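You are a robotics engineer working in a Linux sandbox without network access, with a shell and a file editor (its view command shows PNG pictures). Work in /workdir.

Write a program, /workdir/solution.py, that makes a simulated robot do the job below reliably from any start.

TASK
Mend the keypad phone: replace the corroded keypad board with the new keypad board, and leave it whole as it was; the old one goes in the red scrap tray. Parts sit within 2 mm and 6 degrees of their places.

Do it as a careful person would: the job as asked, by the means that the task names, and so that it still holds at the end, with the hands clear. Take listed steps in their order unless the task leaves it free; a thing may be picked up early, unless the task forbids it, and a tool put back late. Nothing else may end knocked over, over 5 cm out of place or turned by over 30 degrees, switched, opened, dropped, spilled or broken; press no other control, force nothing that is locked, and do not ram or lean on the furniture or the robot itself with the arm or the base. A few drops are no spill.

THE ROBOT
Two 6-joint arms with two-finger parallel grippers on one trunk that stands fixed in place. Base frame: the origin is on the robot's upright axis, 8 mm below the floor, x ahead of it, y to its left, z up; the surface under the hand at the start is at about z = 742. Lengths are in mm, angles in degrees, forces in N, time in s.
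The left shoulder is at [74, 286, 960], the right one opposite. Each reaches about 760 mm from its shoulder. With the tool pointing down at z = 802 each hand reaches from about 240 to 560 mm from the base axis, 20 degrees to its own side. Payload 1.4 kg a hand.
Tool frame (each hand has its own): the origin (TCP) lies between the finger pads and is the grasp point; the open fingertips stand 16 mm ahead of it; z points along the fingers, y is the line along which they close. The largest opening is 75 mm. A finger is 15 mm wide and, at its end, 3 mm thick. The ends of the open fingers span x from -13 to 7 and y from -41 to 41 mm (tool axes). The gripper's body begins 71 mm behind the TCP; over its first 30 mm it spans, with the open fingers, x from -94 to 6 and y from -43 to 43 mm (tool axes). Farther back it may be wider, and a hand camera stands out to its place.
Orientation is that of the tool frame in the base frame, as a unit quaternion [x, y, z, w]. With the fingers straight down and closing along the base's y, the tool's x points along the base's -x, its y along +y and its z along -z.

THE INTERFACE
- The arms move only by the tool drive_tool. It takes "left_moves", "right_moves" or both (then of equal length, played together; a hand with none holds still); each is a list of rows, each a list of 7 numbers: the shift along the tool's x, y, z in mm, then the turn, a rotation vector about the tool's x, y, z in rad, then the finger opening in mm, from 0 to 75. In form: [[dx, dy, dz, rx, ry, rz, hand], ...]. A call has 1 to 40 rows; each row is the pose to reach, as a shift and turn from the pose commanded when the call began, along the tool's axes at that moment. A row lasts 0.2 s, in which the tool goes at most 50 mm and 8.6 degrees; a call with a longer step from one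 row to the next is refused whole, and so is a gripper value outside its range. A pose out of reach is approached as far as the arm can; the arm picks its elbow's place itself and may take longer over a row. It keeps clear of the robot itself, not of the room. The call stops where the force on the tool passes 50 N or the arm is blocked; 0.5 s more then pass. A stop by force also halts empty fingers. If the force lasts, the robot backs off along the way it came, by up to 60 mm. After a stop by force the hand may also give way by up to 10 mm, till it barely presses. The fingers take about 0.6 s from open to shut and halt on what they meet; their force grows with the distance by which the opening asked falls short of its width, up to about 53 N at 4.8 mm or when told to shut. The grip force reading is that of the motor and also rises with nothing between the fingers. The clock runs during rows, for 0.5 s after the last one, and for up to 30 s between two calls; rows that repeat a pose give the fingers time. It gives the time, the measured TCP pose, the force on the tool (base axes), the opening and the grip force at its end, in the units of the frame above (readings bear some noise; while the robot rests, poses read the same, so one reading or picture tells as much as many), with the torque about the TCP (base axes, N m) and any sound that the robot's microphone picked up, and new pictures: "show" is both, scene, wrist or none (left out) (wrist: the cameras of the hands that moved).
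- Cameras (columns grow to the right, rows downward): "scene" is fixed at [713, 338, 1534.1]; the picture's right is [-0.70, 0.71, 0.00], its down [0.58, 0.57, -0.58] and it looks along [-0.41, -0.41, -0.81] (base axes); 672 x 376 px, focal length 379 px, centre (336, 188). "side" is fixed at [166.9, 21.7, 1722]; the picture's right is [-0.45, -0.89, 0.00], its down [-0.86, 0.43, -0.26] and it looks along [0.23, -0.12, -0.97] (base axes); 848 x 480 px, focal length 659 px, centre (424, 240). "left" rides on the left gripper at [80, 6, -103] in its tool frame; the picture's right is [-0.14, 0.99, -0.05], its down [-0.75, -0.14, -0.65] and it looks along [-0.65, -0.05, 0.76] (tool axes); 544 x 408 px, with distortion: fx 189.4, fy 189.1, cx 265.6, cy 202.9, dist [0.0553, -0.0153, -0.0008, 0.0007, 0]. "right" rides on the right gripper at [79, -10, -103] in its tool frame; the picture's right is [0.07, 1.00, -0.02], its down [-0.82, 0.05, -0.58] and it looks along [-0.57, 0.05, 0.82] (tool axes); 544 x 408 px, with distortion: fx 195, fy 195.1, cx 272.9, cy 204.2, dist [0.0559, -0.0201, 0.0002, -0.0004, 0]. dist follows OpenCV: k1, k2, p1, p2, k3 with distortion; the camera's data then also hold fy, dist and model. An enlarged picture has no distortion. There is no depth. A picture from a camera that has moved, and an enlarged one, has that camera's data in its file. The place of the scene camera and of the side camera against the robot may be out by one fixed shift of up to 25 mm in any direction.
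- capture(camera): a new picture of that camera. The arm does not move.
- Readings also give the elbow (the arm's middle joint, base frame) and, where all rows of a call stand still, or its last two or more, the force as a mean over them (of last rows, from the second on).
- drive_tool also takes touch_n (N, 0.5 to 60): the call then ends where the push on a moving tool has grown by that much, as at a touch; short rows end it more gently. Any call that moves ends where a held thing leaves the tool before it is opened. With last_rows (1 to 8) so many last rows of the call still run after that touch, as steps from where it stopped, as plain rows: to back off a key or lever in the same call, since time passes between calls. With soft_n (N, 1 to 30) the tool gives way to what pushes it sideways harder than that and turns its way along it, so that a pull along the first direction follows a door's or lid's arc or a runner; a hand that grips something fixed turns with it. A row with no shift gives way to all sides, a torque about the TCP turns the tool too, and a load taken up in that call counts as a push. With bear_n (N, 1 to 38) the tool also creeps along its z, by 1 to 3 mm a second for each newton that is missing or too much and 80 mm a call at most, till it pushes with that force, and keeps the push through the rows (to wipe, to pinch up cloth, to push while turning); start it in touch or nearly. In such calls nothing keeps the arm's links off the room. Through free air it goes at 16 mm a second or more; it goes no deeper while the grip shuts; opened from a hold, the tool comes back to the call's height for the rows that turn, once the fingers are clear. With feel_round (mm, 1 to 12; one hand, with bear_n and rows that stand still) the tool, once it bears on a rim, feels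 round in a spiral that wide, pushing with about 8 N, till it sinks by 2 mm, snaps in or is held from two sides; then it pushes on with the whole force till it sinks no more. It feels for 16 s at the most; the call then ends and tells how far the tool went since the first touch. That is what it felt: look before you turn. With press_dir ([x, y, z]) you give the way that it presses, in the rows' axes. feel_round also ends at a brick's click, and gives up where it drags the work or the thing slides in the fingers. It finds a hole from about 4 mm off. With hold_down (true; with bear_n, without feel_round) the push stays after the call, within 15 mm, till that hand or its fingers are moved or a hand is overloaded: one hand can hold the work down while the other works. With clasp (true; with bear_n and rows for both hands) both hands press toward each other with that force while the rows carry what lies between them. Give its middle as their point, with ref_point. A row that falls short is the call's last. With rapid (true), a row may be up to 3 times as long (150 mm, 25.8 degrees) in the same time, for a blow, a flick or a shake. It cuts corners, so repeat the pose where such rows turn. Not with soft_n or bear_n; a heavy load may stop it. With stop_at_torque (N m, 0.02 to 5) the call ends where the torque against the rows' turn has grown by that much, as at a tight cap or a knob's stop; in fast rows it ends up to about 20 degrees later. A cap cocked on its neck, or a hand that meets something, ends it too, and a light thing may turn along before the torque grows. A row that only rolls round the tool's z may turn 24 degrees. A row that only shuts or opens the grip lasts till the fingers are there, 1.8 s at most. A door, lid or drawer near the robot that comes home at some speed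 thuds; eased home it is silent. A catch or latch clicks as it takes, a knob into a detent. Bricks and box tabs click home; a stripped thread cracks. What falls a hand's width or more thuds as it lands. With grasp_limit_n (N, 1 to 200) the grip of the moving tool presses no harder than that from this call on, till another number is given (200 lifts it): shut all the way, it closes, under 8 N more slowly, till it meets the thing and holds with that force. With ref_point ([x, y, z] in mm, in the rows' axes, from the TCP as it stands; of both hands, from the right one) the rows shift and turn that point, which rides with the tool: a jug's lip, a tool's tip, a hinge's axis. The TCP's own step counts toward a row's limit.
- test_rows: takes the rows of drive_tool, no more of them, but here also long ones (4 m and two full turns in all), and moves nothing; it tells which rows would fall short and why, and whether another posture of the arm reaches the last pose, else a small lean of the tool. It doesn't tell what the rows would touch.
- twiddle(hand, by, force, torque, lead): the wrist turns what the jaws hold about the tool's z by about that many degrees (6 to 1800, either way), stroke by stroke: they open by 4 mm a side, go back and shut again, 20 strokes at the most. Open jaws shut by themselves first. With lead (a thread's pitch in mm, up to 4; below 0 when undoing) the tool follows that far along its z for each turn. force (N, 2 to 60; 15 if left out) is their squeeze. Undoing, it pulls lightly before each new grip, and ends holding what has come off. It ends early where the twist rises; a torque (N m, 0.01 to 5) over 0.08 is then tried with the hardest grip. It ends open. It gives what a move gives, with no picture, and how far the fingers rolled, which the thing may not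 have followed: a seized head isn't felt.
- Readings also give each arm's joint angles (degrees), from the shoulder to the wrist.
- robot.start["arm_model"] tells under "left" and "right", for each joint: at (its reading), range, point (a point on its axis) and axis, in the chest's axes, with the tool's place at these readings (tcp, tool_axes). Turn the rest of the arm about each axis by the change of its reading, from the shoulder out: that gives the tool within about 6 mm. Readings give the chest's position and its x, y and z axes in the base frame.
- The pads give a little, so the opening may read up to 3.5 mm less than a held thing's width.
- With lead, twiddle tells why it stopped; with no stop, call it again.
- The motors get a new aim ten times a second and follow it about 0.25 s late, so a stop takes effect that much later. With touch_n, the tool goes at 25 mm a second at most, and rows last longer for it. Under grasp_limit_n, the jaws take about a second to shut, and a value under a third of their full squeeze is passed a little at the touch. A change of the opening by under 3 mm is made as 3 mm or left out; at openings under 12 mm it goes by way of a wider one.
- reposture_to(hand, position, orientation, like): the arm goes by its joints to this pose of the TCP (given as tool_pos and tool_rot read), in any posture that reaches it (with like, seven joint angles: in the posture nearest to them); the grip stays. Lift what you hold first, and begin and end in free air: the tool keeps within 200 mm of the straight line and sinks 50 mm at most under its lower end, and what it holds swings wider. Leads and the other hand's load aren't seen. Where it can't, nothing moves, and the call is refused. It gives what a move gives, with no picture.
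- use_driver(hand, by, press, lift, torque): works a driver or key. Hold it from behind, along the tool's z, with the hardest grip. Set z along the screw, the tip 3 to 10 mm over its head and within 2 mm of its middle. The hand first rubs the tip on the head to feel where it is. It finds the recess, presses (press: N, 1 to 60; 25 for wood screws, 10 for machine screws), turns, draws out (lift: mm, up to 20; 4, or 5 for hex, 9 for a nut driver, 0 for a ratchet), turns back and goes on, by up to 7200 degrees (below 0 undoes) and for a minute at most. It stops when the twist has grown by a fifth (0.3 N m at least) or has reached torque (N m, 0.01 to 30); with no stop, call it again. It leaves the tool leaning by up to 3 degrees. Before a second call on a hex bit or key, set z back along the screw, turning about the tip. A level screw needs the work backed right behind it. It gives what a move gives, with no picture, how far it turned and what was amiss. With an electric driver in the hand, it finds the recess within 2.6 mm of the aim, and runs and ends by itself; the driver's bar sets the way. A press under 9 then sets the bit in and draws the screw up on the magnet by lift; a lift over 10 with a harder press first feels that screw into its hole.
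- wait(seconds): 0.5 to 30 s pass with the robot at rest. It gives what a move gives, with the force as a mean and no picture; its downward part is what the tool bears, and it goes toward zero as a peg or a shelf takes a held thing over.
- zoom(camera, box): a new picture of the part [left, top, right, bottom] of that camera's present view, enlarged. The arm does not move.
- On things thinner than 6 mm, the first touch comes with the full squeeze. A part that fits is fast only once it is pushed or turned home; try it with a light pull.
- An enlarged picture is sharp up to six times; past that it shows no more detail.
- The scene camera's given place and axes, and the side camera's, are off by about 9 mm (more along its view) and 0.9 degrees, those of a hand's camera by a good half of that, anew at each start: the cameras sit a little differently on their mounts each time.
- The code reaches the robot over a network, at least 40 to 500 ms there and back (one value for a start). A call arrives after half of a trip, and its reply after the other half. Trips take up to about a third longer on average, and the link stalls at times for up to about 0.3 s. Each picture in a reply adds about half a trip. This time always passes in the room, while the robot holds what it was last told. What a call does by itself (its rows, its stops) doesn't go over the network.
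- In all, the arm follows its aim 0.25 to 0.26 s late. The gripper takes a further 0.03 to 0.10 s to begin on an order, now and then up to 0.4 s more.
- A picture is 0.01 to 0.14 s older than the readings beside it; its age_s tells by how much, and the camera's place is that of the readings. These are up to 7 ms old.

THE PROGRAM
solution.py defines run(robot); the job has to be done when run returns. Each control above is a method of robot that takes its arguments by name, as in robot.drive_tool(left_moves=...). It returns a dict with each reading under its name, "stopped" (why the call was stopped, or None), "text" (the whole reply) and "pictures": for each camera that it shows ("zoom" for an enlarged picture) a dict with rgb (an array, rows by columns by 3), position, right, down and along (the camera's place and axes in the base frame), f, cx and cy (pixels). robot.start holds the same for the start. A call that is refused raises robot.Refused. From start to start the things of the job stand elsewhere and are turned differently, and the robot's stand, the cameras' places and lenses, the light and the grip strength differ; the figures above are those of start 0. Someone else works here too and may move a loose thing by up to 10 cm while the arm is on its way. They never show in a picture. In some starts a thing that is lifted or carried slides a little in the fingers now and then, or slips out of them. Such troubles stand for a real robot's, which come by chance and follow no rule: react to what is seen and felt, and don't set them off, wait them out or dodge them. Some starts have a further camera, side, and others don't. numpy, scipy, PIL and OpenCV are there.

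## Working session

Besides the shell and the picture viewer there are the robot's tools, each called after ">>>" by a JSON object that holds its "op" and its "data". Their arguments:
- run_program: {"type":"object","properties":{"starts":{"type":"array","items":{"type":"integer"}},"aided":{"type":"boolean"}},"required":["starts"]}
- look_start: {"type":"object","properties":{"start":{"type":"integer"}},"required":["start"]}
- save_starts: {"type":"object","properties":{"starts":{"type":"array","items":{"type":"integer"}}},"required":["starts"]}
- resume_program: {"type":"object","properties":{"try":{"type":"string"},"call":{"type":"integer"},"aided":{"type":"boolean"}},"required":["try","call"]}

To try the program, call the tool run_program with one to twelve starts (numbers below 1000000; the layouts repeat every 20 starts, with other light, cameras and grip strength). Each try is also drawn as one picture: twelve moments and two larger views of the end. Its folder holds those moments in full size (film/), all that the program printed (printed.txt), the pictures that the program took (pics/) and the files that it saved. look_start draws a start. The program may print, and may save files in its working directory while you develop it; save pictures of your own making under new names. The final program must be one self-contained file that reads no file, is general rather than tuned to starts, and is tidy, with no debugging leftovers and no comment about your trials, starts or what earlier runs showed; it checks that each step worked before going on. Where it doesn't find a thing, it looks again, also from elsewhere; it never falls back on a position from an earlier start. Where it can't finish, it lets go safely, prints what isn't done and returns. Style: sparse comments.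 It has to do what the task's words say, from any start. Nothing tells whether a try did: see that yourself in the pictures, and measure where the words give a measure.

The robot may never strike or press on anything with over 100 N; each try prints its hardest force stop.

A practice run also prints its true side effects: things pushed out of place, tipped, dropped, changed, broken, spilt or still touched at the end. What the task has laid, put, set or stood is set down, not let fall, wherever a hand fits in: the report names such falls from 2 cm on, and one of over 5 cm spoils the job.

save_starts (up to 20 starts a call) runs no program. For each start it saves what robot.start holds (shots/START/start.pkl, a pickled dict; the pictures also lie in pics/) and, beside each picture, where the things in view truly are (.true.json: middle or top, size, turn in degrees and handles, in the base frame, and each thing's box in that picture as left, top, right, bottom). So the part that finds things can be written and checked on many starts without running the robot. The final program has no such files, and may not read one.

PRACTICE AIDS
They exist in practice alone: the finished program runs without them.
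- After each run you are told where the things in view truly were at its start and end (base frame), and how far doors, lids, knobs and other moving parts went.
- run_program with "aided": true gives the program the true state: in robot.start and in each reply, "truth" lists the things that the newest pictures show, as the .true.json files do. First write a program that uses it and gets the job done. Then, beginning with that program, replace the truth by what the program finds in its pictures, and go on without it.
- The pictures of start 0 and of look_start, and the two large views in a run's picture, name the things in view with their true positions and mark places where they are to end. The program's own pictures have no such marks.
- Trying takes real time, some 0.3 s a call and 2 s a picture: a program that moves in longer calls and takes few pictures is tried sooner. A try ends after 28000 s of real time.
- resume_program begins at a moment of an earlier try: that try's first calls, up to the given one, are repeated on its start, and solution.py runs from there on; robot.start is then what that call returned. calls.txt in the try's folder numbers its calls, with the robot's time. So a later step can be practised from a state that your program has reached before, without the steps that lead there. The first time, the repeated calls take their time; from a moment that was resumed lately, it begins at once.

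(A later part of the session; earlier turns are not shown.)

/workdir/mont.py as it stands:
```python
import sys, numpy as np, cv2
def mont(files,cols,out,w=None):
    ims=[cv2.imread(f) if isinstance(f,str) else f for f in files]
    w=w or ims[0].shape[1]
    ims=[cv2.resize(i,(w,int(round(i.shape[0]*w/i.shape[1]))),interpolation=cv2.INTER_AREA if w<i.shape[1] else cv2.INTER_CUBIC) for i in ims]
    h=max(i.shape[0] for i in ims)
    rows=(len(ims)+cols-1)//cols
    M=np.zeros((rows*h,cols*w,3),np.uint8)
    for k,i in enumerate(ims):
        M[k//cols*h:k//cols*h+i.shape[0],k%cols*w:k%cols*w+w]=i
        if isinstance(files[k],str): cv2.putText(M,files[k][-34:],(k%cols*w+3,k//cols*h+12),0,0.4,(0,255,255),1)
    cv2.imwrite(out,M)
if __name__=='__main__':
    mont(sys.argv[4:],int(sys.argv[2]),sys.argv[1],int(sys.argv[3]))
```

```bash
cd /workdir && cat src/d_hand.py
```

```text
# ---------------------------------------------------------------- the arms

DOWN = pose(turn=(0, 180, 0))
FINGERTIP = np.array([7.0, 0, 16])
FINGER_HEEL = np.array([-6.0, 0, 14])
FINGER_HULL = np.array([(8.5, -1, 17.5), (8.5, 4.5, 17.5), (-7, -1, 17.5), (-7, 4.5, 17.5),
                        (9, -1, -55), (9, 27, -55), (-70, -1, -55), (-70, 27, -55)])
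BODY = (-94, -50, -80), (6, 50, -66)
CAMERA_HULL = grid(np.linspace(68, 105, 7), (-18, 18), np.linspace(-130, -92, 7))
HAND_HULL = np.vstack([CAMERA_HULL, corners(*BODY), FINGERTIP])
WRIST = np.array([-44.0, 0, -240])
SHELF = (168, 855)  # front and top of the robot's own platform
JOINTS = [0, 1, 3, 4, 5, 6]
STIFFNESS = np.array([80, 80, 80, 10, 10, 10]) * 1000.0  # N mm / rad
# Swinging the command to and fro across each joint's friction lets the joint creep to the middle.
SHAKE = np.radians([0.5, 1.4, -0.9, 0.6, 0.8, 0.8])
FADE = np.linspace(1.4, 0.3, 14)


def grasp_pose(tip, lean=0, flip=0):
    """The tool's pose over a thing, with the lowest corner of the fingertips at the height tip."""
    T = pose((0.12 * lean - 6, 0, 0), (0, -lean, 0)) @ DOWN @ pose(-FINGERTIP)
    return flat(z=tip - min(apply(T, FINGER_HEEL)[2], 0), yaw=flip) @ T


def off_shelf(T):
    """The nearest pose in which the hand is clear of the platform."""
    depths = SHELF - apply(T, HAND_HULL)[:, ::2]
    x, z = depths[np.all(depths > 0, axis=1)].max(axis=0, initial=0)
    return (flat(x) if x < z else flat(z=z)) @ T


class Chain:
    def __init__(self, start, name):
        model, axes, origin = start["arm_model"][name], np.array(start["chest axes"]), np.array(start["chest position"])
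        self.q0 = np.radians(model["at"])[JOINTS]
        self.points = np.array(model["point"])[JOINTS] @ axes + origin
        self.axes = np.array(model["axis"])[JOINTS] @ axes
        self.axes /= np.linalg.norm(self.axes, axis=1, keepdims=True)
        self.tool = pose(np.array(model["tcp"]) @ axes + origin)
        self.tool[:3, :3] = Rotation.from_matrix((np.array(model["tool_axes"]) @ axes).T).as_matrix()
        self.limits = np.array(model["range"], float)[JOINTS]
        self.limits[2, 0] = 32  # the elbow stays bent

    def forward(self, q):
        T, points, axes = np.eye(4), [], []
        for point, axis, angle in zip(self.points, self.axes, np.degrees(q - self.q0)):
            points.append(apply(T, point))
            axes.append(T[:3, :3] @ axis)
            turn = pose(turn=axis * angle)
            turn[:3, 3] = point - turn[:3, :3] @ point
            T = T @ turn
        T = T @ self.tool
        return T, np.hstack([np.cross(axes, T[:3, 3] - points), axes]).T

    def inverse(self, T, q):
        for _ in range(20):
            now, J = self.forward(q)
            step = np.linalg.lstsq(J, np.r_[T[:3, 3] - now[:3, 3], rotvec(T @ inv(now))], rcond=None)[0]
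            size = np.abs(step).max()
            q = q + step * 0.5 / max(size, 0.5)
            if size < 1e-4:
                return q
        raise Trouble("a pose is out of reach")

    def allows(self, q):
        T = self.forward(q)[0]
        at_pedestal = np.linalg.norm(apply(T, HAND_HULL)[:, :2] - self.points[0, :2], axis=1).min() < 70
        margin = (np.degrees(q)[:, None] - self.limits) * (1, -1)
        return margin.min() > 6 and np.allclose(off_shelf(T), T) and not at_pedestal

    def bearing(self, T):
        """The direction from the shoulder to the tool, and the tool's heading against it."""
        x, y = T[:2, 3] - self.points[0, :2]
        direction = np.degrees(np.arctan2(y, x))
        return direction, wrap(yaw_of(T @ DOWN) - direction)


class Hand:
    """aim is the reading at which the arm would settle; offsets turn read joint angles into true ones."""

    def __init__(self, robot, name):
        self.robot, self.name, self.side = robot, name, 1 if name == "left" else -1
        self.chain = Chain(robot.start, name)
        self.q, self.offsets = self.chain.q0, np.zeros(6)
        self.note(robot.start)
        self.aim, self.opening = self.reading, 75
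        self.lens = Picture(robot.start["pictures"][name])
        self.eye = inv(self.reading) @ self.lens.pose
        self.held = self.grip = None
        self.load, self.unloaded = np.zeros(3), self.aim
        self.parked = False

    def note(self, reply):
        self.reading = pose(reply[self.name + "_tool_pos"])
        self.reading[:3, :3] = Rotation.from_quat(reply[self.name + "_tool_rot"]).as_matrix()
        self.q = self.chain.inverse(self.reading, np.radians(reply[self.name + "_joint angles"])[JOINTS])
        self.width = reply[self.name + "_gripper_width"]

    @property
    def tool(self):
        return self.chain.forward(self.q + self.offsets)[0]

    @property
    def camera(self):
        return self.tool @ self.eye

    def anchor(self, tool):
        self.offsets = self.chain.inverse(tool, self.q) - self.q

    def wound(self, q, force):
        """The command at which the soft joints, held at q, push with this force."""
        return q + force @ self.chain.forward(q + self.offsets)[1][:3] / STIFFNESS

    def reaches(self, T, force=None):
        direction, heading = self.chain.bearing(T)
        if abs(heading) > 135 or np.linalg.norm(apply(T, WRIST) - self.chain.points[1]) > 530:
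            return False
        try:
            q = self.chain.inverse(T, np.radians([direction, 25, 100, 55, 90, -heading])) - self.offsets
        except Trouble:
            return False
        return self.chain.allows(q) and (force is None or self.chain.allows(self.wound(q, force)))

    def send(self, poses, **options):
        for i in range(0, len(poses), 40):
            steps = [inv(self.aim) @ T for T in poses[i:i + 40]]
            rows = [[float(v) for v in (*D[:3, 3], *rotvec(D), self.opening)] for D in steps]
            try:
                reply = self.robot.drive_tool(**{self.name + "_moves": rows}, **options)
            except self.robot.Refused as refusal:
                raise Trouble(f"a move was refused: {refusal}") from refusal
            self.note(reply)
            if reply["stopped"]:
                self.aim, self.load = self.reading, np.zeros(3)
                raise Trouble(f"the {self.name} arm {reply['stopped']}")
            if "out of reach" in reply["text"]:
                self.relax()
                raise Trouble(f"the {self.name} arm fell short")
            self.aim = poses[i + len(rows) - 1]

    def relax(self):
        """Makes the present pose the commanded one."""
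        self.aim, self.load = self.reading, np.zeros(3)
        with suppress(self.robot.Refused):
            self.note(self.robot.reposture_to(hand=self.name, position=self.aim[:3, 3].tolist(),
                                              orientation=Rotation.from_matrix(self.aim[:3, :3]).as_quat().tolist(),
                                              like=np.insert(np.degrees(self.q), 2, 0).tolist()))

    def path(self, A, B, step):
        """A straight path that turns the way round that the wrist allows."""
        yaws = [sum(self.chain.bearing(T)) for T in (A, B)]
        first, last = (inv(flat(*T[:3, 3], yaw)) @ T for T, yaw in zip((A, B), yaws))
        tilt, shift = gap(first, last), B[:3, 3] - A[:3, 3]
        n = int(max(np.linalg.norm(shift) / step, (abs(yaws[1] - yaws[0]) + np.linalg.norm(tilt)) / min(step, 5))) + 1
        ease = [t * t * (3 - 2 * t) for t in np.arange(1, n + 1) / n]
        return [flat(*(A[:3, 3] + t * shift), yaws[0] + t * (yaws[1] - yaws[0])) @ nudged(first, t * tilt) for t in ease]

    def go(self, *targets, step=25, settle=False, shake=False, touching=False):
        """Moves the tool through true poses. Returns how far it stays above its aim."""
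        q = self.chain.inverse(self.aim, self.q) + self.offsets
        joints = []
        for A, B in zip((self.chain.forward(q)[0], *targets), targets):
            for T in self.path(A, B, step):
                q = self.chain.inverse(T, q)
                joints.append(q - self.offsets)
        swing = [FADE[0] * shake] * len(joints)
        if settle or shake:
            swing += [*FADE, 0]
            joints += joints[-1:] * (len(FADE) + 1)
        self.parked = False
        signs = (-1) ** np.arange(len(joints))[::-1]
        self.send([off_shelf(self.chain.forward(q + SHAKE * a)[0]) for q, a in zip(joints, signs * swing)])
        short = self.reading[2, 3] - self.aim[2, 3]
        miss = gap(self.aim, self.reading)
        if not touching and np.linalg.norm(miss[:3]) > 15:
            self.aim = self.reading
        elif not touching and (settle or shake):
            self.aim = nudged(self.aim, 0.5 * miss)
        return short

    def bear(self, force):
        """Presses with this force on what the fingertips touch."""
        if not self.load.any():
            self.unloaded = self.aim
        q = self.chain.inverse(self.unloaded, self.q)
        forces = np.linspace(self.load, force, int(np.linalg.norm(force - self.load) / 2) + 2)
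        self.load = forces[-1]
        self.send([self.chain.forward(self.wound(q, f))[0] for f in (*forces, self.load)])

    def fingers(self, opening, **options):
        self.opening = min(opening, 75)
        self.send([self.aim] * 2, **options)

    def masked(self, pic):
        pic.pose = self.camera
        for side in (1, -1):
            pic.hide(apply(inv(self.eye), (FINGER_HULL + (0, self.width / 2, 0)) * (1, side, 1)))
        pic.hide(apply(inv(self.eye), corners(*BODY)))
        return pic

    def wide_view(self):
        pic = self.masked(Picture(self.robot.capture(camera=self.name)["pictures"][self.name]))
        if self.held:
            pic.hide(apply(inv(self.eye) @ self.grip, corners(self.held.lo - 3, self.held.hi + 3)))
        return pic

    def zoom(self, points):
        """An enlarged picture of these points in the room."""
        size = np.array([self.lens.w, self.lens.h])
        uv = np.clip(self.lens.project(apply(inv(self.camera), points)), 0, size)
        half = size * np.clip((np.ptp(uv, axis=0) / size).max(), 0.18, 1) / 2
        middle = np.clip((uv.min(0) + uv.max(0)) / 2, half, size - half)
        box = [int(round(v)) for v in (*(middle - half), *(middle + half))]
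        return Picture(self.robot.zoom(camera=self.name, box=box)["pictures"]["zoom"])

    def calibrate_eye(self):
        """Finds where the camera truly sits from the outline of the open fingers."""
        pic = self.zoom(apply(self.tool, corners((-25, -55, -15), (20, 55, 25))))
        T, quality = fit(pic, finger_shape(self.opening), inv(self.eye), 14, slack=(10, 10, 10, 0.6, 0.6, 0.6))
        if quality > 0.6:
            self.eye = inv(T)
        return quality > 0.6
```

```bash
cd /workdir && cat src/e_eyes.py; cat dev.py; cat drop2.py drop3.py
```

```text
# ---------------------------------------------------------------- where things are

PLATE = 8        # thickness of the holder's plate
SURE = 0.62      # share of edge points that a fit needs
ROOM = (10, 18)  # free margin round a thing: at its ends, and at its sides for the fingers
LEANS = (0, 5, -5, 10, -10, 15, -15, 20, -20, 25, 30, 35, -25, -30, -35)


class Bench:
    def __init__(self, robot):
        self.robot = robot
        self.hands = [Hand(robot, "left"), Hand(robot, "right")]
        self.holder = Thing("phone holder", holder_shape(), (170, 100, 0))
        self.cover = Thing("front cover", cover_shape(), (118, 52, 18.1), ORANGE, (0, 6.55), 4, 22, 45)
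        self.keypad = Thing("keypad", keypad_shape(), (44, 38, 6.5), DARK, (-23, 3.4), 3, 8, 6)
        self.display = Thing("display", display_shape(), (39, 35, 6), DARK, (22.4, 3.4), 3, 8, 8)
        self.earpiece = Thing("earpiece", earpiece_shape(), (8, 16, 6), GOLD, (50.1, 3.4), 3, 8, 8)
        riders = [self.keypad, self.display, self.earpiece]
        self.frame = Thing("mid frame", frame_shape(), (112, 44, 3.4), GREY, (0, 12.3), -2, 10, 18, riders)
        self.old = Thing("corroded board", board_shape(OLIVE), (108, 42, 3.2), OLIVE, (0, 9), -1.3, 13, 18)
        self.new = Thing("new board", board_shape(GREEN, True), (108, 42, 3.2), GREEN, (0, 9), -1.3, 13, 18)
        self.tray = Thing("scrap tray", tray_shape(), (154, 96, 24), RED)
        self.rest = Thing("board rest", [], (115, 100, 8))
        self.parts = [self.cover, self.frame, self.old, self.new]
        self.table = 740.0  # a rough figure until the holder has been seen
        self.scale = 1.0
        self.views, self.sightings, self.touches = [], [], []
        self.last_picture = None

    def seat(self, part):
        base = self.frame.pose if part in self.frame.riders else self.holder.pose
        return base @ scaled(part.seat, self.scale)

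    def local(self, T):
        return (inv(self.holder.pose) @ T)[:3, 3]

    def besides(self, part):
        return [t for t in (self.holder, self.tray, self.rest, *self.parts) if t is not part and t.pose is not None]

    # -------- getting about

    def other(self, hand):
        return self.hands[hand is self.hands[0]]

    def nearer_first(self, place):
        return sorted(self.hands, key=lambda hand: -hand.side * place[1, 3])

    def park(self, hand):
        if not hand.parked:
            self.travel(hand, flat(250, 400 * hand.side, self.table + 190) @ DOWN, alone=False)
            hand.parked = True

    def travel(self, hand, target, alone=True, settle=False):
        """Rises, crosses in front of the leaflet that stands behind the phone, and comes down on the target."""
        if alone:
            self.park(self.other(hand))
        lowest = self.table + 80
        if hand.held:
            lowest = self.carry_height(hand.held) + (target[2, 3] - (target @ hand.grip)[2, 3])
        ends = [raised(T, max(0, lowest - T[2, 3])) for T in (hand.tool, target)]
        way = []
        if apart(*ends) > 25 or np.abs(gap(*ends)[3:]).max() > 12:
            lanes = ([self.drawn_back(T, x) for x in (40, 65, 90)] for T in ends if apart(*ends) > 60)
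            way = [ends[0], *(next(filter(hand.reaches, lane), lane[0]) for lane in lanes), ends[1]]
        hand.go(*way, target, step=18 if hand.held else 30, settle=settle)

    def carry_height(self, part):
        return self.table + (45 if part is self.cover else 35)

    def drawn_back(self, T, x=40):
        if self.holder.pose is None:
            return T
        return pose(-max(0, self.local(T)[0] - x) * self.holder.pose[:3, 0]) @ T

    def clear_of_leaflet(self, tool):
        x, y, z = apply(inv(self.holder.pose) @ tool, np.vstack([HAND_HULL, WRIST - (45, 0, 0)])).T
        return np.all((x < 115 + 0.58 * z) | (np.abs(y) > 260))

    def lookout(self, hand, place, height=170):
        """Takes the hand to where it overlooks a place, if it can."""
        if self.holder.pose is None:
            T = flat(270, place[1, 3], self.table + 200)
        else:
            T = self.drawn_back(flat(*place[:2, 3], self.table + height, yaw_of(self.holder.pose)))
        T[:2, 3] = np.clip(T[:2, 3], (255, -480), (480, 480))
        lean = next((lean for lean in LEANS if hand.reaches(T @ grasp_pose(0, lean))), None)
        if lean is not None:
            hand.opening = 75
            self.travel(hand, T @ grasp_pose(0, lean))
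            hand.note(self.robot.wait(seconds=0.5))
        return lean is not None

    # -------- looking

    def picture(self, hand, things, margin):
        points = np.vstack([apply(T, corners(thing.lo - (margin, margin, 0), thing.hi + (margin, margin, 0))) for thing, T in things])
        return hand.masked(hand.zoom(points))

    def measure(self, hand, pic, thing, guess, reach):
        def to_camera(T):
            return scaled(inv(hand.camera) @ T, 1 / self.scale)

        def boxes(T):
            along = T @ inv(to_camera(guess))
            return [(B if p is hand.held else along @ B, p.lo - 1, p.hi + (1, 1, 7 if p.riders else 0)) for p, B in above]

        above = [(p, to_camera(p.pose)) for p in self.parts
                 if p is not thing and p.pose is not None and (thing in (self.holder, self.tray) or p is hand.held)]
        T, quality = fit(pic, thing.with_riders(), to_camera(guess), reach, boxes)
        if thing.riders:
            T, outline = fit(pic, thing.shape, T, 0, lambda T: boxes(T) + [(T @ r.seat, r.lo, r.hi) for r in thing.riders])
            quality = 0.75 * outline + 0.25 * quality
        T = hand.camera @ scaled(T, self.scale)
        level = guess[2, 3] if thing is hand.held else self.floor(thing, guess)
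        if thing in (self.tray, *self.frame.riders) and abs(T[2, 3] - level) < 40:
            ray = T[:3, 3] - hand.camera[:3, 3]
            T = levelled(pose(ray * (level - T[2, 3]) / ray[2]) @ T)
        return T, quality

    def floor(self, thing, T):
        """The height of what lies under a thing whose picture doesn't tell its distance."""
        bases = (self.frame, self.holder) if thing in self.frame.riders else ()
        return next((base.pose[2, 3] + base.size[2] for base in bases if base.covers(T[:3, 3])), self.table)

    def locate(self, hand, pic, thing, reaches):
        """The pose of a thing that is near where it was thought to be, or None."""
        likely = []
        for reach in reaches:
            T, quality = self.measure(hand, pic, thing, thing.pose, reach)
            jump = np.abs(gap(thing.pose, T)).max()
            if quality > SURE + max(jump - 6, 0) / 120:
                return T
            if quality > 0.35 and jump < 3:
                likely.append(T)
        return likely[0] if likely else None

    def track(self, hand, pic, thing, reaches=(4, 14)):
        T = self.locate(hand, pic, thing, reaches)
        thing.lost = T is None
        if not thing.lost:
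            thing.pose = T
        return not thing.lost

    def look(self, hand, thing=None, anchoring=True):
        """One picture for what the hand holds, the hand's own place over the holder, and one more thing."""
        if hand.held:
            hand.held.pose = hand.tool @ hand.grip
        at_holder = anchoring and apart(hand.tool, self.holder.pose) < 80
        subjects = [t for t in (hand.held, self.holder if at_holder else None, thing) if t]
        pic = self.last_picture = self.picture(hand, [(t, t.pose) for t in subjects], 5 if at_holder else 14)
        if hand.held:
            if not self.track(hand, pic, hand.held):
                raise Trouble(f"the {hand.held.name} isn't seen in the hand")
            hand.grip = inv(hand.tool) @ hand.held.pose
        if at_holder:
            self.anchor(hand, pic)
        return thing is None or self.track(hand, pic, thing)

    def anchor(self, hand, pic, landmark=None):
        landmark = landmark or self.holder
        T = self.locate(hand, pic, landmark, (4, 25, 12))
        if T is None:
            raise Trouble(f"the {landmark.name} isn't seen")
        hand.anchor(landmark.pose @ inv(T) @ hand.tool)
        if hand.held:
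            hand.held.pose = hand.tool @ hand.grip

    def on_bench(self, T):
        """False for the drawings on the leaflet and the like."""
        if not self.sightings:
            return tilt_of(T) < 20 and abs(T[2, 3] - self.table - 10) < 45
        x, y, z = self.local(T)
        return tilt_of(T) < 45 and -28 < z < 40 and (x < 135 or abs(y) > 170)

    def plausible(self, pic, thing, T):
        if thing in (self.old, self.new) and looks_corroded(pic, T) != (thing is self.old):
            return False
        if thing is self.earpiece and not shows_grille(pic, T):
            return False
        return self.on_bench(T) and (thing is not self.tray or apart(T, self.holder.pose) > 80)

    def guesses(self, hand, thing, closely):
        """Pictures, each with poses to try: on patches of the thing's colour, then round where it was lost."""
        self.views.append(hand.wide_view())
        heading = yaw_of(thing.pose if thing is self.frame else hand.tool @ DOWN)
        for blob in filter(self.on_bench, blobs(self.views[-1], thing, self.table)):
            poses = [blob @ flat(yaw=yaw) for yaw in range(0, 360, 90 if thing in self.frame.riders else 180)]
            if thing in (self.tray, self.frame):
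                poses = [T for T in poses if abs(wrap(yaw_of(T) - heading)) <= 90]
            yield self.picture(hand, [(thing, blob)], 25), poses
        if closely:
            last = flat(*thing.pose[:2, 3], self.table + 12, yaw_of(thing.pose))
            shifts = product((0, -20, 20), range(-60, 61, 20), (0, -18, 18), (0, -22, 22))
            yield self.picture(hand, [(thing, last)], 60), [last @ flat(x, y, 0, yaw) @ pose(turn=(roll, 0, 0)) for x, y, yaw, roll in shifts]

    def spot(self, hand, thing, closely=False):
        """Looks for a thing in the whole of the hand's view."""
        best, found = SURE, None
        for pic, poses in self.guesses(hand, thing, closely):
            for guess in poses:
                T, quality = self.measure(hand, pic, thing, guess, 14)
                if quality > 0.45:
                    T, quality = self.measure(hand, pic, thing, T, 4)
                if quality > best and self.plausible(pic, thing, T):
                    best, found = quality, T
            if best > 0.78:
                break
        if found is not None:
            thing.pose, thing.lost = found, False
        return found is not None

    def search(self, thing):
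        def places():
            row = flat(350) if self.holder.pose is None else self.holder.pose
            last = row if thing.pose is None else thing.pose
            if thing.pose is not None:
                yield last
            for camera in ("scene", "side"):
                if camera in self.robot.start["pictures"]:
                    yield from blobs(Picture(self.robot.capture(camera=camera)["pictures"][camera]), thing, self.table)[:2]
            yield from sorted((row @ flat(x, y) for x in (30, -70) for y in range(-360, 361, 120)), key=lambda T: apart(T, last))

        for place in places():
            hand = self.nearer_first(place)[0]
            if self.lookout(hand, place) and self.spot(hand, thing, place is thing.pose and thing is not self.tray):
                return
        raise Trouble(f"the {thing.name} isn't found")

    def bare_table(self):
        """A test of points for having had the table's colour when they were last seen."""
        cell, xs, ys = 5, np.arange(-250, 120, 5), np.arange(-520, 520, 5)
        points = apply(self.holder.pose, grid(xs, ys, [-PLATE])).reshape(len(ys), len(xs), 3)
        beside = (np.abs(xs) < 70) & (np.abs(np.abs(ys) - 200) < 130)[:, None]
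        bare = np.zeros(beside.shape, bool)
        for view in self.views[-12:]:
            colour, shown = view.colours(points)
            colour = colour[..., :3]
            if (shown & beside).sum() > 400:
                bare[shown] = np.ptp(colour[shown] - np.median(colour[shown & beside], axis=0), axis=1) < 0.2

        def test(P):
            i, j = np.rint((apply(inv(self.holder.pose), P)[:, :2] - (xs[0], ys[0])) / cell).astype(int).T
            return bare[j, i].mean() > 0.95

        return test

    def spots(self, part, near, yaws=(0,)):
        """Places where the part and the fingers round it would meet only the table, the nearest first."""
        bare = self.bare_table()
        places = [self.holder.pose @ flat(x, y, -PLATE) for x in range(-140, 31, 15) for y in range(-405, 406, 15)]
        for place, yaw in product(sorted(places, key=lambda T: apart(T, near)), yaws):
            P = apply(place @ flat(yaw=yaw), part.outline(ROOM))
            if bare(P) and not any(thing.covers(P, 8) for thing in self.besides(part)):
                yield place @ flat(yaw=yaw)

    # -------- first survey

    def upright(self, hand):
        """The smallest lean at which the hand can work on the phone, or None."""
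        return next((a for a in LEANS if all(hand.reaches(self.holder.pose @ grasp_pose(z, a)) for z in (0, 60))), None)

    def touch_plate(self, hand, lean):
        """The scale of the phone follows from a picture taken with the fingertips on the holder's plate.
        An arm that sticks short of the plate gives too small a scale, so the largest counts."""
        for depth in (7, 11, 15, 19):
            if hand.go(self.holder.pose @ grasp_pose(-depth, lean), step=8, settle=True, touching=True) > 5.5:
                break
        self.look(hand)
        tips = apply(inv(self.holder.pose) @ hand.tool, FINGERTIP + [(0, y, 0) for y in (-39, 39)])
        eye = self.local(hand.camera)[2]
        scale = self.scale * (eye - tips[:, 2].min()) / eye
        if not 0.88 < scale < 1.12:
            raise Trouble("the holder's plate isn't felt where it is seen")
        self.touches.append(scale)
        self.scale = max(self.touches)
        self.anchor(hand, self.last_picture)

    def remember(self, hand):
        self.sightings.append((hand, hand.q, scaled(inv(hand.camera) @ self.holder.pose, 1 / self.scale)))

    def reconcile(self):
        """The holder's pose and the joint offsets that agree best with all sightings."""
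        def misfit(x):
            out = [x[4:] / np.radians(2.5)]
            for hand, q, seen in self.sightings:
                tool = hand.chain.forward(q + x[4:].reshape(2, 6)[self.hands.index(hand)])[0]
                out.append(gap(flat(*x[:4]), tool @ hand.eye @ scaled(seen, self.scale)) / (2, 2, 2, 0.7, 0.7, 0.7))
            return np.concatenate(out)

        x = least_squares(misfit, np.r_[self.holder.pose[:3, 3], yaw_of(self.holder.pose), np.zeros(12)], x_scale="jac").x
        self.holder.pose, self.table = flat(*x[:4]), x[2] - PLATE
        self.cover.pose = self.seat(self.cover)
        for hand, offsets in zip(self.hands, x[4:].reshape(2, 6)):
            hand.offsets = offsets

    def calibrate(self, hand):
        for x, y in ((-20, 130), (-20, 200), (-60, 40), (-60, 280)):
            if self.lookout(hand, self.holder.pose @ flat(x, y * hand.side)) and hand.calibrate_eye() and self.spot(hand, self.cover):
                break
        else:
            raise Trouble(f"the {hand.name} camera doesn't show the fingers and the phone")
        self.holder.pose = self.cover.pose @ inv(self.cover.seat)
        self.remember(hand)
        self.reconcile()
        lean = self.upright(hand)
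        if lean is not None:
            self.travel(hand, self.holder.pose @ grasp_pose(55, lean), settle=True)
            self.anchor(hand, self.picture(hand, [(self.cover, self.cover.pose)], 30), self.cover)
            self.look(hand)
            self.remember(hand)
            hand.go(self.holder.pose @ grasp_pose(40, lean), settle=True)
            self.touch_plate(hand, lean)
            self.remember(hand)
            hand.go(self.holder.pose @ grasp_pose(55, lean))
            self.reconcile()

    def survey(self):
        self.sightings, self.touches = [], []
        for hand in self.hands:
            hand.offsets = np.zeros(6)
            self.park(hand)
        self.search(self.cover)
        self.holder.pose = levelled(self.cover.pose) @ inv(self.cover.seat)
        first, second = self.nearer_first(self.holder.pose)
        self.calibrate(first)
        self.calibrate(second)
        self.views = []
        for hand in (second, first):
            thing = self.tray if hand.side > 0 else self.new
            if not (self.lookout(hand, self.holder.pose @ flat(-40, 220 * hand.side)) and self.spot(hand, thing)):
                self.search(thing)
        self.rest.pose = levelled(self.new.pose)
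        for part in (self.frame, self.old):
            part.pose = self.seat(part)




# ---- development hooks (not in the final program)
import pickle, traceback, time
np.set_printoptions(precision=1, suppress=True, linewidth=170)
_N=[0]; _CLK=[0]; _FITS=[]
def _p(T): return f"({T[0,3]:.1f},{T[1,3]:.1f},{T[2,3]:.1f} y{yaw_of(T):.1f} t{tilt_of(T):.1f})"
def _draw(pic,shape,T,boxes):
    if not hasattr(pic,'im'): _N[0]+=1; pic.n=_N[0]; pic.im=cv2.resize(pic.rgb[...,::-1],None,fx=1.5,fy=1.5,interpolation=cv2.INTER_CUBIC); pic.fits=[]; pic.best=0.5
    e=Edges(pic,shape,T,boxes)
    if len(e.P):
        e.match(3); r=e.misfit(T)
        for uv,a,w in zip(e.uv,r,e.weight):
            cv2.circle(pic.im,tuple(np.rint(((uv+.5)*1.5-.5)*16).astype(int).tolist()),16,(0,255,0) if abs(a)<1.2 and w>0 else (255,0,255),-1,cv2.LINE_AA,4)
    cv2.imwrite(f'v{pic.n:03d}.jpg',pic.im)
_fit=fit
def fit(pic,shape,T,reach,boxes=lambda T:[],**k):
    R,q=_fit(pic,shape,T,reach,boxes,**k)
    if len(getattr(pic,'fits',()))>8 and q<max(pic.best+.02,.7): return R,q
    _draw(pic,shape,R,boxes)
    pic.fits.append((shape.astype('f'),T,reach,list(boxes(T)),k,R,q))
    pickle.dump(dict(rgb=cv2.imencode('.jpg',pic.rgb,[1,97,cv2.IMWRITE_JPEG_SAMPLING_FACTOR,cv2.IMWRITE_JPEG_SAMPLING_FACTOR_444])[1],f=pic.f,c=pic.c,hidden=cv2.imencode('.png',pic.hidden)[1],fits=pic.fits,pose=pic.pose),open(f'v{pic.n:03d}.pkl','wb'))
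    return R,q
def _wrap(cls,name,before=None,after=None):
    f=getattr(cls,name)
    def g(self,*a,**k):
        if before: before(self,*a,**k)
        r=f(self,*a,**k)
        if after: after(self,r,*a,**k)
        return r
    setattr(cls,name,g)
def _note(self,r,reply):
    _CLK[0]=reply['clock']; self.F=np.array(reply[self.name+'_force']); self.M=np.array(reply[self.name+'_wrist_torque'])
    for k in reply:
        if 'out of reach' in k: print('   !!',round(_CLK[0]),self.name,'SHORT',reply[k])
    if reply.get('heard') or reply.get('stopped'): print('   !!',round(_CLK[0]),self.name,reply.get('heard'),reply.get('stopped'),self.F)
_wrap(Hand,'note',after=_note)
_wrap(Hand,'go',after=lambda s,r,*t,**k: print('    go',s.name[0],_p(t[-1]@DOWN),'err',s.tool[:3,3]-t[-1][:3,3],gap(t[-1],s.tool)[3:],'short %.1f'%r,'F',s.F,''.join(x[:2] for x in k if k[x] is True),'e%d'%np.degrees(s.q[2])))
_wrap(Hand,'fingers',after=lambda s,r,o,**k: print('   fingers',round(o,1),s.width))
_wrap(Hand,'calibrate_eye',after=lambda s,r: print('  eye',s.name,r,s.eye[:3,3]))
_wrap(Bench,'measure',after=lambda s,r,h,pic,t,g,reach,**k: (len(pic.fits)<9 or r[1]>pic.best+.02) and (setattr(pic,'best',max(r[1],pic.best)) or True) and print('   v%03d'%pic.n,h.name[0],t.name,'r',reach,'q %.2f'%r[1],gap(g,r[0]),_p(r[0])))
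def _look(s,r,h,t=None,**k):
    t=t or h.held
    if t and t is not s.tray and apart(t.pose,s.holder.pose)<30: print('     in holder',t.name,gap(s.seat(t),t.pose),np.array(t.off(s.seat(t))))
_wrap(Bench,'look',after=_look)
_wrap(Bench,'touch_plate',after=lambda s,r,h,l: print('  scale',h.name,'%.4f'%s.touches[-1],'lean',l))
_wrap(Bench,'reconcile',after=lambda s,r: print('  holder',_p(s.holder.pose),*[np.degrees(h.offsets) for h in s.hands]))
def _d(a):
    return _p(a) if isinstance(a,np.ndarray) and a.shape==(4,4) else getattr(a,'name',a if isinstance(a,(int,float)) else '')
for _n in 'search spot slide pick put_on_table put_in_tray put_in_phone pull_cover press_cover empty_hands take_off scrap install'.split():
    _wrap(Repair,_n,before=lambda s,*a,_n=_n,**k: print('>',_n,*[_d(x) for x in a],'t',round(_CLK[0])))
_wrap(Hand,'bear',after=lambda s,r,f: print('   bear',s.name,f,s.F))
_wrap(Repair,'stance',after=lambda s,r: print('> stance',r[0].name,_p(r[1]@DOWN),None if r[2] is None else _p(r[2]@DOWN)))
_wrap(Repair,'keys_came_along',after=lambda s,r,h: print('> keys',r,'q %.2f'%s.last_picture.fits[-1][-1],gap(s.seat(s.keypad),h.camera@scaled(s.last_picture.fits[-1][-2],s.scale)),'cover',gap(s.seat(s.cover),s.cover.pose)))
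_run=run
def run(robot):
    try: _run(robot)
    except Exception: print("CRASH",traceback.format_exc().replace("Traceback","Tb"))
    print('END t',round(_CLK[0]),'cpu',round(time.process_time()))
    print('='*2400)

# ---- practice only: let go of parts at random in mid-carry
_rng=np.random.default_rng(); _send=Hand.send; _left={}; _count={}
MEAN={'front cover':260,'mid frame':1e9,'corroded board':330,'new board':380}
def _send2(s,poses,**k):
    p=s.held
    if p and p.name in MEAN and s.opening==0 and _count.get(p.name,0)<2 and not _pulling[0]:
        _left.setdefault(p.name,_rng.uniform(15,1.3*MEAN[p.name]))
        P=np.array([T[:3,3] for T in (s.aim,*poses)]); P[1:-1]=(P[:-2]+2*P[1:-1]+P[2:])/4
        d=np.linalg.norm(np.diff(P,axis=0),axis=1); d[d<4]=0; c=np.cumsum(d)
        if c[-1]>_left[p.name]:
            i=int(np.argmax(c>_left[p.name])); del _left[p.name]; _count[p.name]=_count.get(p.name,0)+1
            if i>30: _send(s,poses[:i-8]); poses=poses[i-8:]; i=8
            cut=poses[:i+3]
            rows=[[float(v) for v in (*D[:3,3],*rotvec(D),0 if j<i else min(75,s.width+8))] for j,D in enumerate(inv(s.aim)@T for T in cut)]
            s.note(s.robot.drive_tool(**{s.name+'_moves':rows})); s.aim=cut[-1]
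            _send(s,[raised(s.aim,12)]); _send(s,[s.aim]*3); s.relax()
            print('DROP',p.name,_p(inv(_S[0].holder.pose)@cut[i]@s.grip),'t',round(_CLK[0]))
            raise Trouble('let go')
        _left[p.name]-=c[-1]
    _send(s,poses,**k)
Hand.send=_send2
_pulling=[False]; _S=[None]
_wrap(Repair,'stance',before=lambda s:(_pulling.__setitem__(0,True),_S.__setitem__(0,s)))
_wrap(Repair,'lift',before=lambda s,h:_pulling.__setitem__(0,False))
_wrap(Repair,'search',after=lambda s,r,t: s.sightings and t is not s.tray and print('FOUND',t.name,_p(inv(s.holder.pose)@t.pose),'v%03d'%_N[0]))

# ---- practice only: let go of parts near the holder's edge
_rng=np.random.default_rng(); _send=Hand.send; _left={}; _count={}
ZONE={'front cover':(55,90,0),'mid frame':(76,92,0),'corroded board':(40,95,1),'new board':(40,95,1)}
def _send2(s,poses,**k):
    p=s.held
    if p and p.name in ZONE and s.opening==0 and _count.get(p.name,0)<ZONE[p.name][2] and not _pulling[0]:
        _left.setdefault(p.name,_rng.uniform(*ZONE[p.name][:2]))
        W=inv(_S[0].holder.pose)@s.tool@inv(s.reading)
        y=np.array([abs((W@T@s.grip)[1,3]) for T in (s.aim,*poses)])-_left[p.name]
        cross=np.nonzero(y[1:]*y[:-1]<0)[0]
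        if len(cross):
            i=int(cross[0]); del _left[p.name]; _count[p.name]=_count.get(p.name,0)+1
            A=(s.aim,*poses)[i]; at=nudged(A,gap(A,poses[i])*y[i]/(y[i]-y[i+1]))
            _send(s,[*poses[:i],at,at])
            s.opening=min(75,s.width+8); _send(s,[at,at]); _send(s,[raised(s.aim,15)]); s.opening=0; _send(s,[s.aim]*3)
            print('DROP',p.name,_p(W@at@s.grip),'t',round(_CLK[0]))
            raise Trouble('let go')
    _send(s,poses,**k)
Hand.send=_send2
_pulling=[False]; _S=[None]
_wrap(Repair,'stance',before=lambda s:(_pulling.__setitem__(0,True),_S.__setitem__(0,s)))
_wrap(Repair,'lift',before=lambda s,h:_pulling.__setitem__(0,False))
_wrap(Repair,'search',after=lambda s,r,t: s.sightings and t is not s.tray and print('FOUND',t.name,_p(inv(s.holder.pose)@t.pose),'v%03d'%_N[0]))
_wrap(Repair,'slide',after=lambda s,r,t,d: print('FOUND slid',d[:2],_p(inv(s.holder.pose)@t.pose),t.lost,'v%03d'%_N[0]))
```

```bash
cd /workdir && ls runs | grep 046; grep -n "pick keypad" runs/046_start3/printed.txt | head -3; awk '/> pick keypad/{c++} c==1' runs/046_start3/printed.txt | cut -c1-170 | head -50
```

```text
046_start0
046_start1
046_start12
046_start19
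046_start3
046_start5
046_start6
046_start8
587:> pick keypad left 0 0 t 1026
618:> pick keypad left 0 0 t 1079
646:> pick keypad left 0 0 t 1152
> pick keypad left 0 0 t 1026
    go l (383.9,99.4,792.0 y3.4 t0.0) err [1.6 0.4 1.1] [ 0.2 -0.2  0.1] short 1.1 F [-1.1  0.4 -0.2] se e89
   v128 l phone holder r 4 q 0.98 [-0.5 -0.5  0.1 -0.   0.1 -0.1] (403.5,97.9,731.7 y6.5 t0.1)
   v128 l keypad r 4 q 0.75 [ 0.2 -0.6  0.   0.   0.   0.9] (383.1,98.7,747.5 y4.3 t0.0)
     in holder keypad [ 2.   2.8 -0.1  0.1 -0.2 -2.1] [4.5 0.2]
    go l (384.1,98.8,772.5 y4.3 t0.0) err [ 1.4  0.6 -0.2] [-0.   0.1  0.2] short -0.2 F [ 1.3 -0.1  0.2] se e90
   v129 l phone holder r 4 q 0.93 [-1.  -1.2  0.1  0.  -0.  -0.1] (403.1,97.2,731.8 y6.5 t0.0)
   v129 l keypad r 4 q 0.68 [ 0.1  0.3  0.   0.   0.  -0.7] (383.2,99.1,747.5 y3.6 t0.0)
     in holder keypad [ 2.1  3.1 -0.1  0.1 -0.2 -2.9] [5.2 0.2]
    go l (384.2,99.2,766.5 y3.6 t0.0) err [ 0.4 -1.2 -0.2] [ 0.2 -0.3 -0. ] short -0.2 F [ 1.2 -1.2 -0.3] se e91
   fingers 0 36.3
    go l (384.1,98.2,774.3 y3.6 t0.2) err [-0.2 -0.8  0.6] [ 0.1 -0.1 -0.1] short 0.6 F [ 2.2 -0.4 -0.2] shto e91
    go l (383.8,97.3,777.4 y3.7 t0.3) err [ 0.4 -0.8  2. ] [ 0.1 -0.2  0. ] short 2.0 F [-1.7  0.9  0.2] se e91
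   v130 l keypad r 4 q 0.23 [ 1.3 -0.5 -0.   0.2  0.4 -1.3] (384.7,97.0,760.6 y2.4 t0.0)
   v130 l keypad r 14 q 0.19 [-0.3 -0.3  0.   0.2  0.4 -4. ] (383.1,97.1,760.6 y-0.3 t0.0)
Snag: the keypad isn't seen in the hand.
> empty_hands t 1054
> put_on_table left (411.1,-6.4,723.7 y3.7 t0.0) t 1056
    go l (412.0,-7.4,760.4 y3.7 t0.2) err [-0.5 -0.5 -3.1] [-0.2  0.   0. ] short -3.1 F [-1.5  1.7  0.6] se e55
   v131 l keypad r 4 q 0.35 [ 3.5 -0.1  0.  -0.2 -0.1 -7.5] (414.1,-6.8,738.6 y-3.8 t0.0)
   v131 l keypad r 14 q 0.29 [ 6.1  2.3 -0.  -0.2 -0.1 -8.1] (416.5,-4.1,738.6 y-4.4 t0.0)
    go l (411.5,-7.9,742.4 y3.7 t0.2) err [ 4.  -3.2 10.6] [ 0.7 -0.8 -0.1] short 10.9 F [-1.4  1.2  1.5] to e55
   fingers 48.3 48.3
    go l (415.1,-10.7,793.7 y3.8 t1.0) err [-0.4  1.   1.4] [-0.1  0.1  0.1] short 1.4 F [-1.3  2.3  0.6] se e52
   v132 l keypad r 4 q 0.14 [  4.6  -0.5 -10.7   0.4   0.8  -0.1] (419.6,-10.6,723.7 y3.7 t0.0)
   v132 l keypad r 14 q 0.67 [ -0.5   1.1 -10.6   0.4   0.8  -0.3] (414.4,-9.4,723.7 y3.5 t0.0)
    go l (405.4,98.4,795.1 y6.4 t0.0) err [-0.8  0.3 -0.2] [-0.1  0.1 -0.1] short -0.2 F [-1.6  0.4 -0.4] se e83
   v133 l phone holder r 4 q 0.99 [ 0.9  1.1 -0.4  0.1  0.1  0.2] (404.7,99.6,731.3 y6.8 t0.1)
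   v133 l mid frame r 4 q 0.89 [ 0.1  0.5 -0.2 -0.  -0.1  0.1] (404.4,98.8,743.9 y6.6 t0.1)
     in holder mid frame [ 0.5  0.3 -0.1 -0.1  0.1 -0.1] [0.7 0.2]
> install keypad t 1079
```

```bash
cd /workdir && sed -n 612,720p runs/046_start3/printed.txt | grep -v "^    go" | cut -c1-150 | head -80; python3 mont.py view/a.png 3 520 runs/046_start3/v129.jpg runs/046_start3/v130.jpg runs/046_start3/v131.jpg runs/046_start3/v136.jpg runs/046_start3/v137.jpg runs/046_start3/v138.jpg
```

```text
   v132 l keypad r 14 q 0.67 [ -0.5   1.1 -10.6   0.4   0.8  -0.3] (414.4,-9.4,723.7 y3.5 t0.0)
   v133 l phone holder r 4 q 0.99 [ 0.9  1.1 -0.4  0.1  0.1  0.2] (404.7,99.6,731.3 y6.8 t0.1)
   v133 l mid frame r 4 q 0.89 [ 0.1  0.5 -0.2 -0.  -0.1  0.1] (404.4,98.8,743.9 y6.6 t0.1)
     in holder mid frame [ 0.5  0.3 -0.1 -0.1  0.1 -0.1] [0.7 0.2]
> install keypad t 1079
> pick keypad left 0 0 t 1079
   v134 l keypad r 4 q 0.67 [-2.4 -1.5  0.   0.   0.  -0.4] (412.1,-11.0,723.7 y3.2 t0.0)
   v135 l keypad r 4 q 0.69 [1.2 0.1 0.  0.  0.  0.3] (413.3,-10.8,723.7 y3.4 t0.0)
   v136 l keypad r 4 q 0.70 [-0.6 -0.8  0.   0.   0.  -0.8] (412.7,-11.7,723.7 y2.6 t0.0)
   v137 l keypad r 4 q 0.62 [-0.   0.1  0.   0.   0.   0.5] (412.6,-11.6,723.7 y3.2 t0.0)
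   v138 l keypad r 4 q 0.69 [ 0.2  0.5  0.   0.   0.  -0.5] (412.8,-11.1,723.7 y2.6 t0.0)
   !! 1138 left None stopped in row 2 (left hand): the held thing left the tool; the commanded pose is now the measured one [ 0.2 -0.3  2.3]
Snag: the left arm stopped in row 2 (left hand): the held thing left the tool; the commanded pose is now the measured one.
> empty_hands t 1138
   fingers 12.0 12.0
   v139 l phone holder r 4 q 0.99 [-0.1  0.3  0.1  0.  -0.1 -0.1] (403.9,98.8,731.7 y6.6 t0.1)
   v139 l mid frame r 4 q 0.89 [-0.   0.   0.   0.1 -0.  -0. ] (404.4,98.8,743.9 y6.6 t0.0)
     in holder mid frame [ 0.5  0.3 -0.1  0.   0.  -0.1] [0.7 0.1]
> install keypad t 1152
> pick keypad left 0 0 t 1152
   v140 l keypad r 4 q 0.66 [-0.3 -2.7  0.   0.   0.  -0.4] (412.6,-13.8,723.7 y2.3 t0.0)
   v141 l keypad r 4 q 0.76 [ 0.8 -0.4  0.   0.   0.  -0.8] (413.4,-14.2,723.7 y1.5 t0.0)
   fingers 0 22.5
Snag: the grip on the keypad is 22.5 mm wide.
> empty_hands t 1172
   fingers 12.0 12.0
   v142 l phone holder r 4 q 0.99 [-0.4 -1.2 -0.  -0.2  0.1 -0.1] (403.7,97.2,731.7 y6.5 t0.2)
   v142 l mid frame r 4 q 0.88 [ 0.   0.  -0.  -0.1 -0.   0. ] (404.4,98.8,743.9 y6.6 t0.1)
     in holder mid frame [ 0.5  0.3 -0.1 -0.1  0.  -0.1] [0.7 0.2]
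> install keypad t 1187
> pick keypad left 0 0 t 1187
   v143 l keypad r 4 q 0.67 [ 1.2 -0.9  0.   0.   0.  -1.2] (414.6,-15.0,723.7 y0.3 t0.0)
   v144 l keypad r 4 q 0.54 [ 0.3  0.   0.   0.   0.  -0.3] (414.9,-15.0,723.7 y-0.0 t0.0)
   v144 l keypad r 14 q 0.54 [ 0.3  0.   0.   0.   0.  -0.3] (414.9,-15.0,723.7 y-0.0 t0.0)
   !! 1217 left None stopped in row 2 (left hand): the held thing left the tool; the commanded pose is now the measured one [-0.1  0.2  0. ]
Snag: the left arm stopped in row 2 (left hand): the held thing left the tool; the commanded pose is now the measured one.
> empty_hands t 1217
   fingers 12.0 12.0
   v145 l phone holder r 4 q 0.99 [ 1.   0.8 -0.3  0.1 -0.2  0.1] (404.9,99.4,731.4 y6.7 t0.2)
   v145 l mid frame r 4 q 0.89 [ 0.  -0.  -0.   0.1  0.  -0. ] (404.4,98.8,743.8 y6.6 t0.0)
     in holder mid frame [ 0.5  0.3 -0.1 -0.   0.  -0.1] [0.7 0.2]
> install keypad t 1232
> pick keypad left 0 0 t 1232
   v146 l keypad r 4 q 0.16 [-0.9  3.3  0.   0.   0.  -2. ] (414.0,-11.6,723.7 y-2.0 t0.0)
   v146 l keypad r 14 q 0.74 [-1.7 -9.3  0.   0.   0.  -2.9] (413.2,-24.3,723.7 y-2.9 t0.0)
   v147 l keypad r 4 q 0.72 [ 1.2 -0.8  0.   0.   0.   0.3] (414.3,-25.1,723.7 y-2.6 t0.0)
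   v148 l keypad r 4 q 0.72 [ 0.   0.4  0.   0.   0.  -0.4] (414.3,-24.7,723.7 y-3.0 t0.0)
   v149 l keypad r 4 q 0.74 [ 1.2 -1.   0.   0.   0.   0.4] (415.5,-25.8,723.7 y-2.6 t0.0)
   v150 l keypad r 4 q 0.58 [ 0.2  2.   0.   0.   0.  -1. ] (415.8,-23.8,723.7 y-3.6 t0.0)
   v150 l keypad r 14 q 0.58 [ 0.2  2.1  0.   0.   0.  -1. ] (415.8,-23.7,723.7 y-3.7 t0.0)
   fingers 0 22.5
Snag: the grip on the keypad is 22.5 mm wide.
> empty_hands t 1289
   fingers 34.5 35.1
   v151 l phone holder r 4 q 0.99 [-0.9  0.2  0.3  0.1  0.1 -0. ] (403.1,98.5,731.9 y6.6 t0.1)
   v151 l mid frame r 4 q 0.89 [-0. -0.  0.  0.  0.  0.] (404.4,98.8,743.9 y6.6 t0.0)
     in holder mid frame [ 0.5  0.3 -0.1 -0.   0.  -0.1] [0.7 0.1]
> install keypad t 1304
> pick keypad left 0 0 t 1304
   v152 l keypad r 4 q 0.12 [-5.7 -3.7  0.   0.   0.  -1. ] (409.8,-27.1,723.7 y-4.6 t0.0)
   v152 l keypad r 14 q 0.12 [-1.5  4.3  0.   0.   0.  -2.6] (414.5,-19.4,723.7 y-6.2 t0.0)
Snag: the keypad isn't where it was.
> empty_hands t 1311
   v153 l phone holder r 4 q 0.99 [ 0.7 -0.1 -0.2 -0.2  0.   0. ] (404.7,98.4,731.4 y6.6 t0.2)
   v153 l mid frame r 4 q 0.89 [ 0.   0.  -0.  -0.1 -0.   0. ] (404.4,98.8,743.8 y6.6 t0.1)
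     in holder mid frame [ 0.5  0.3 -0.1 -0.1  0.  -0.1] [0.7 0.2]
```

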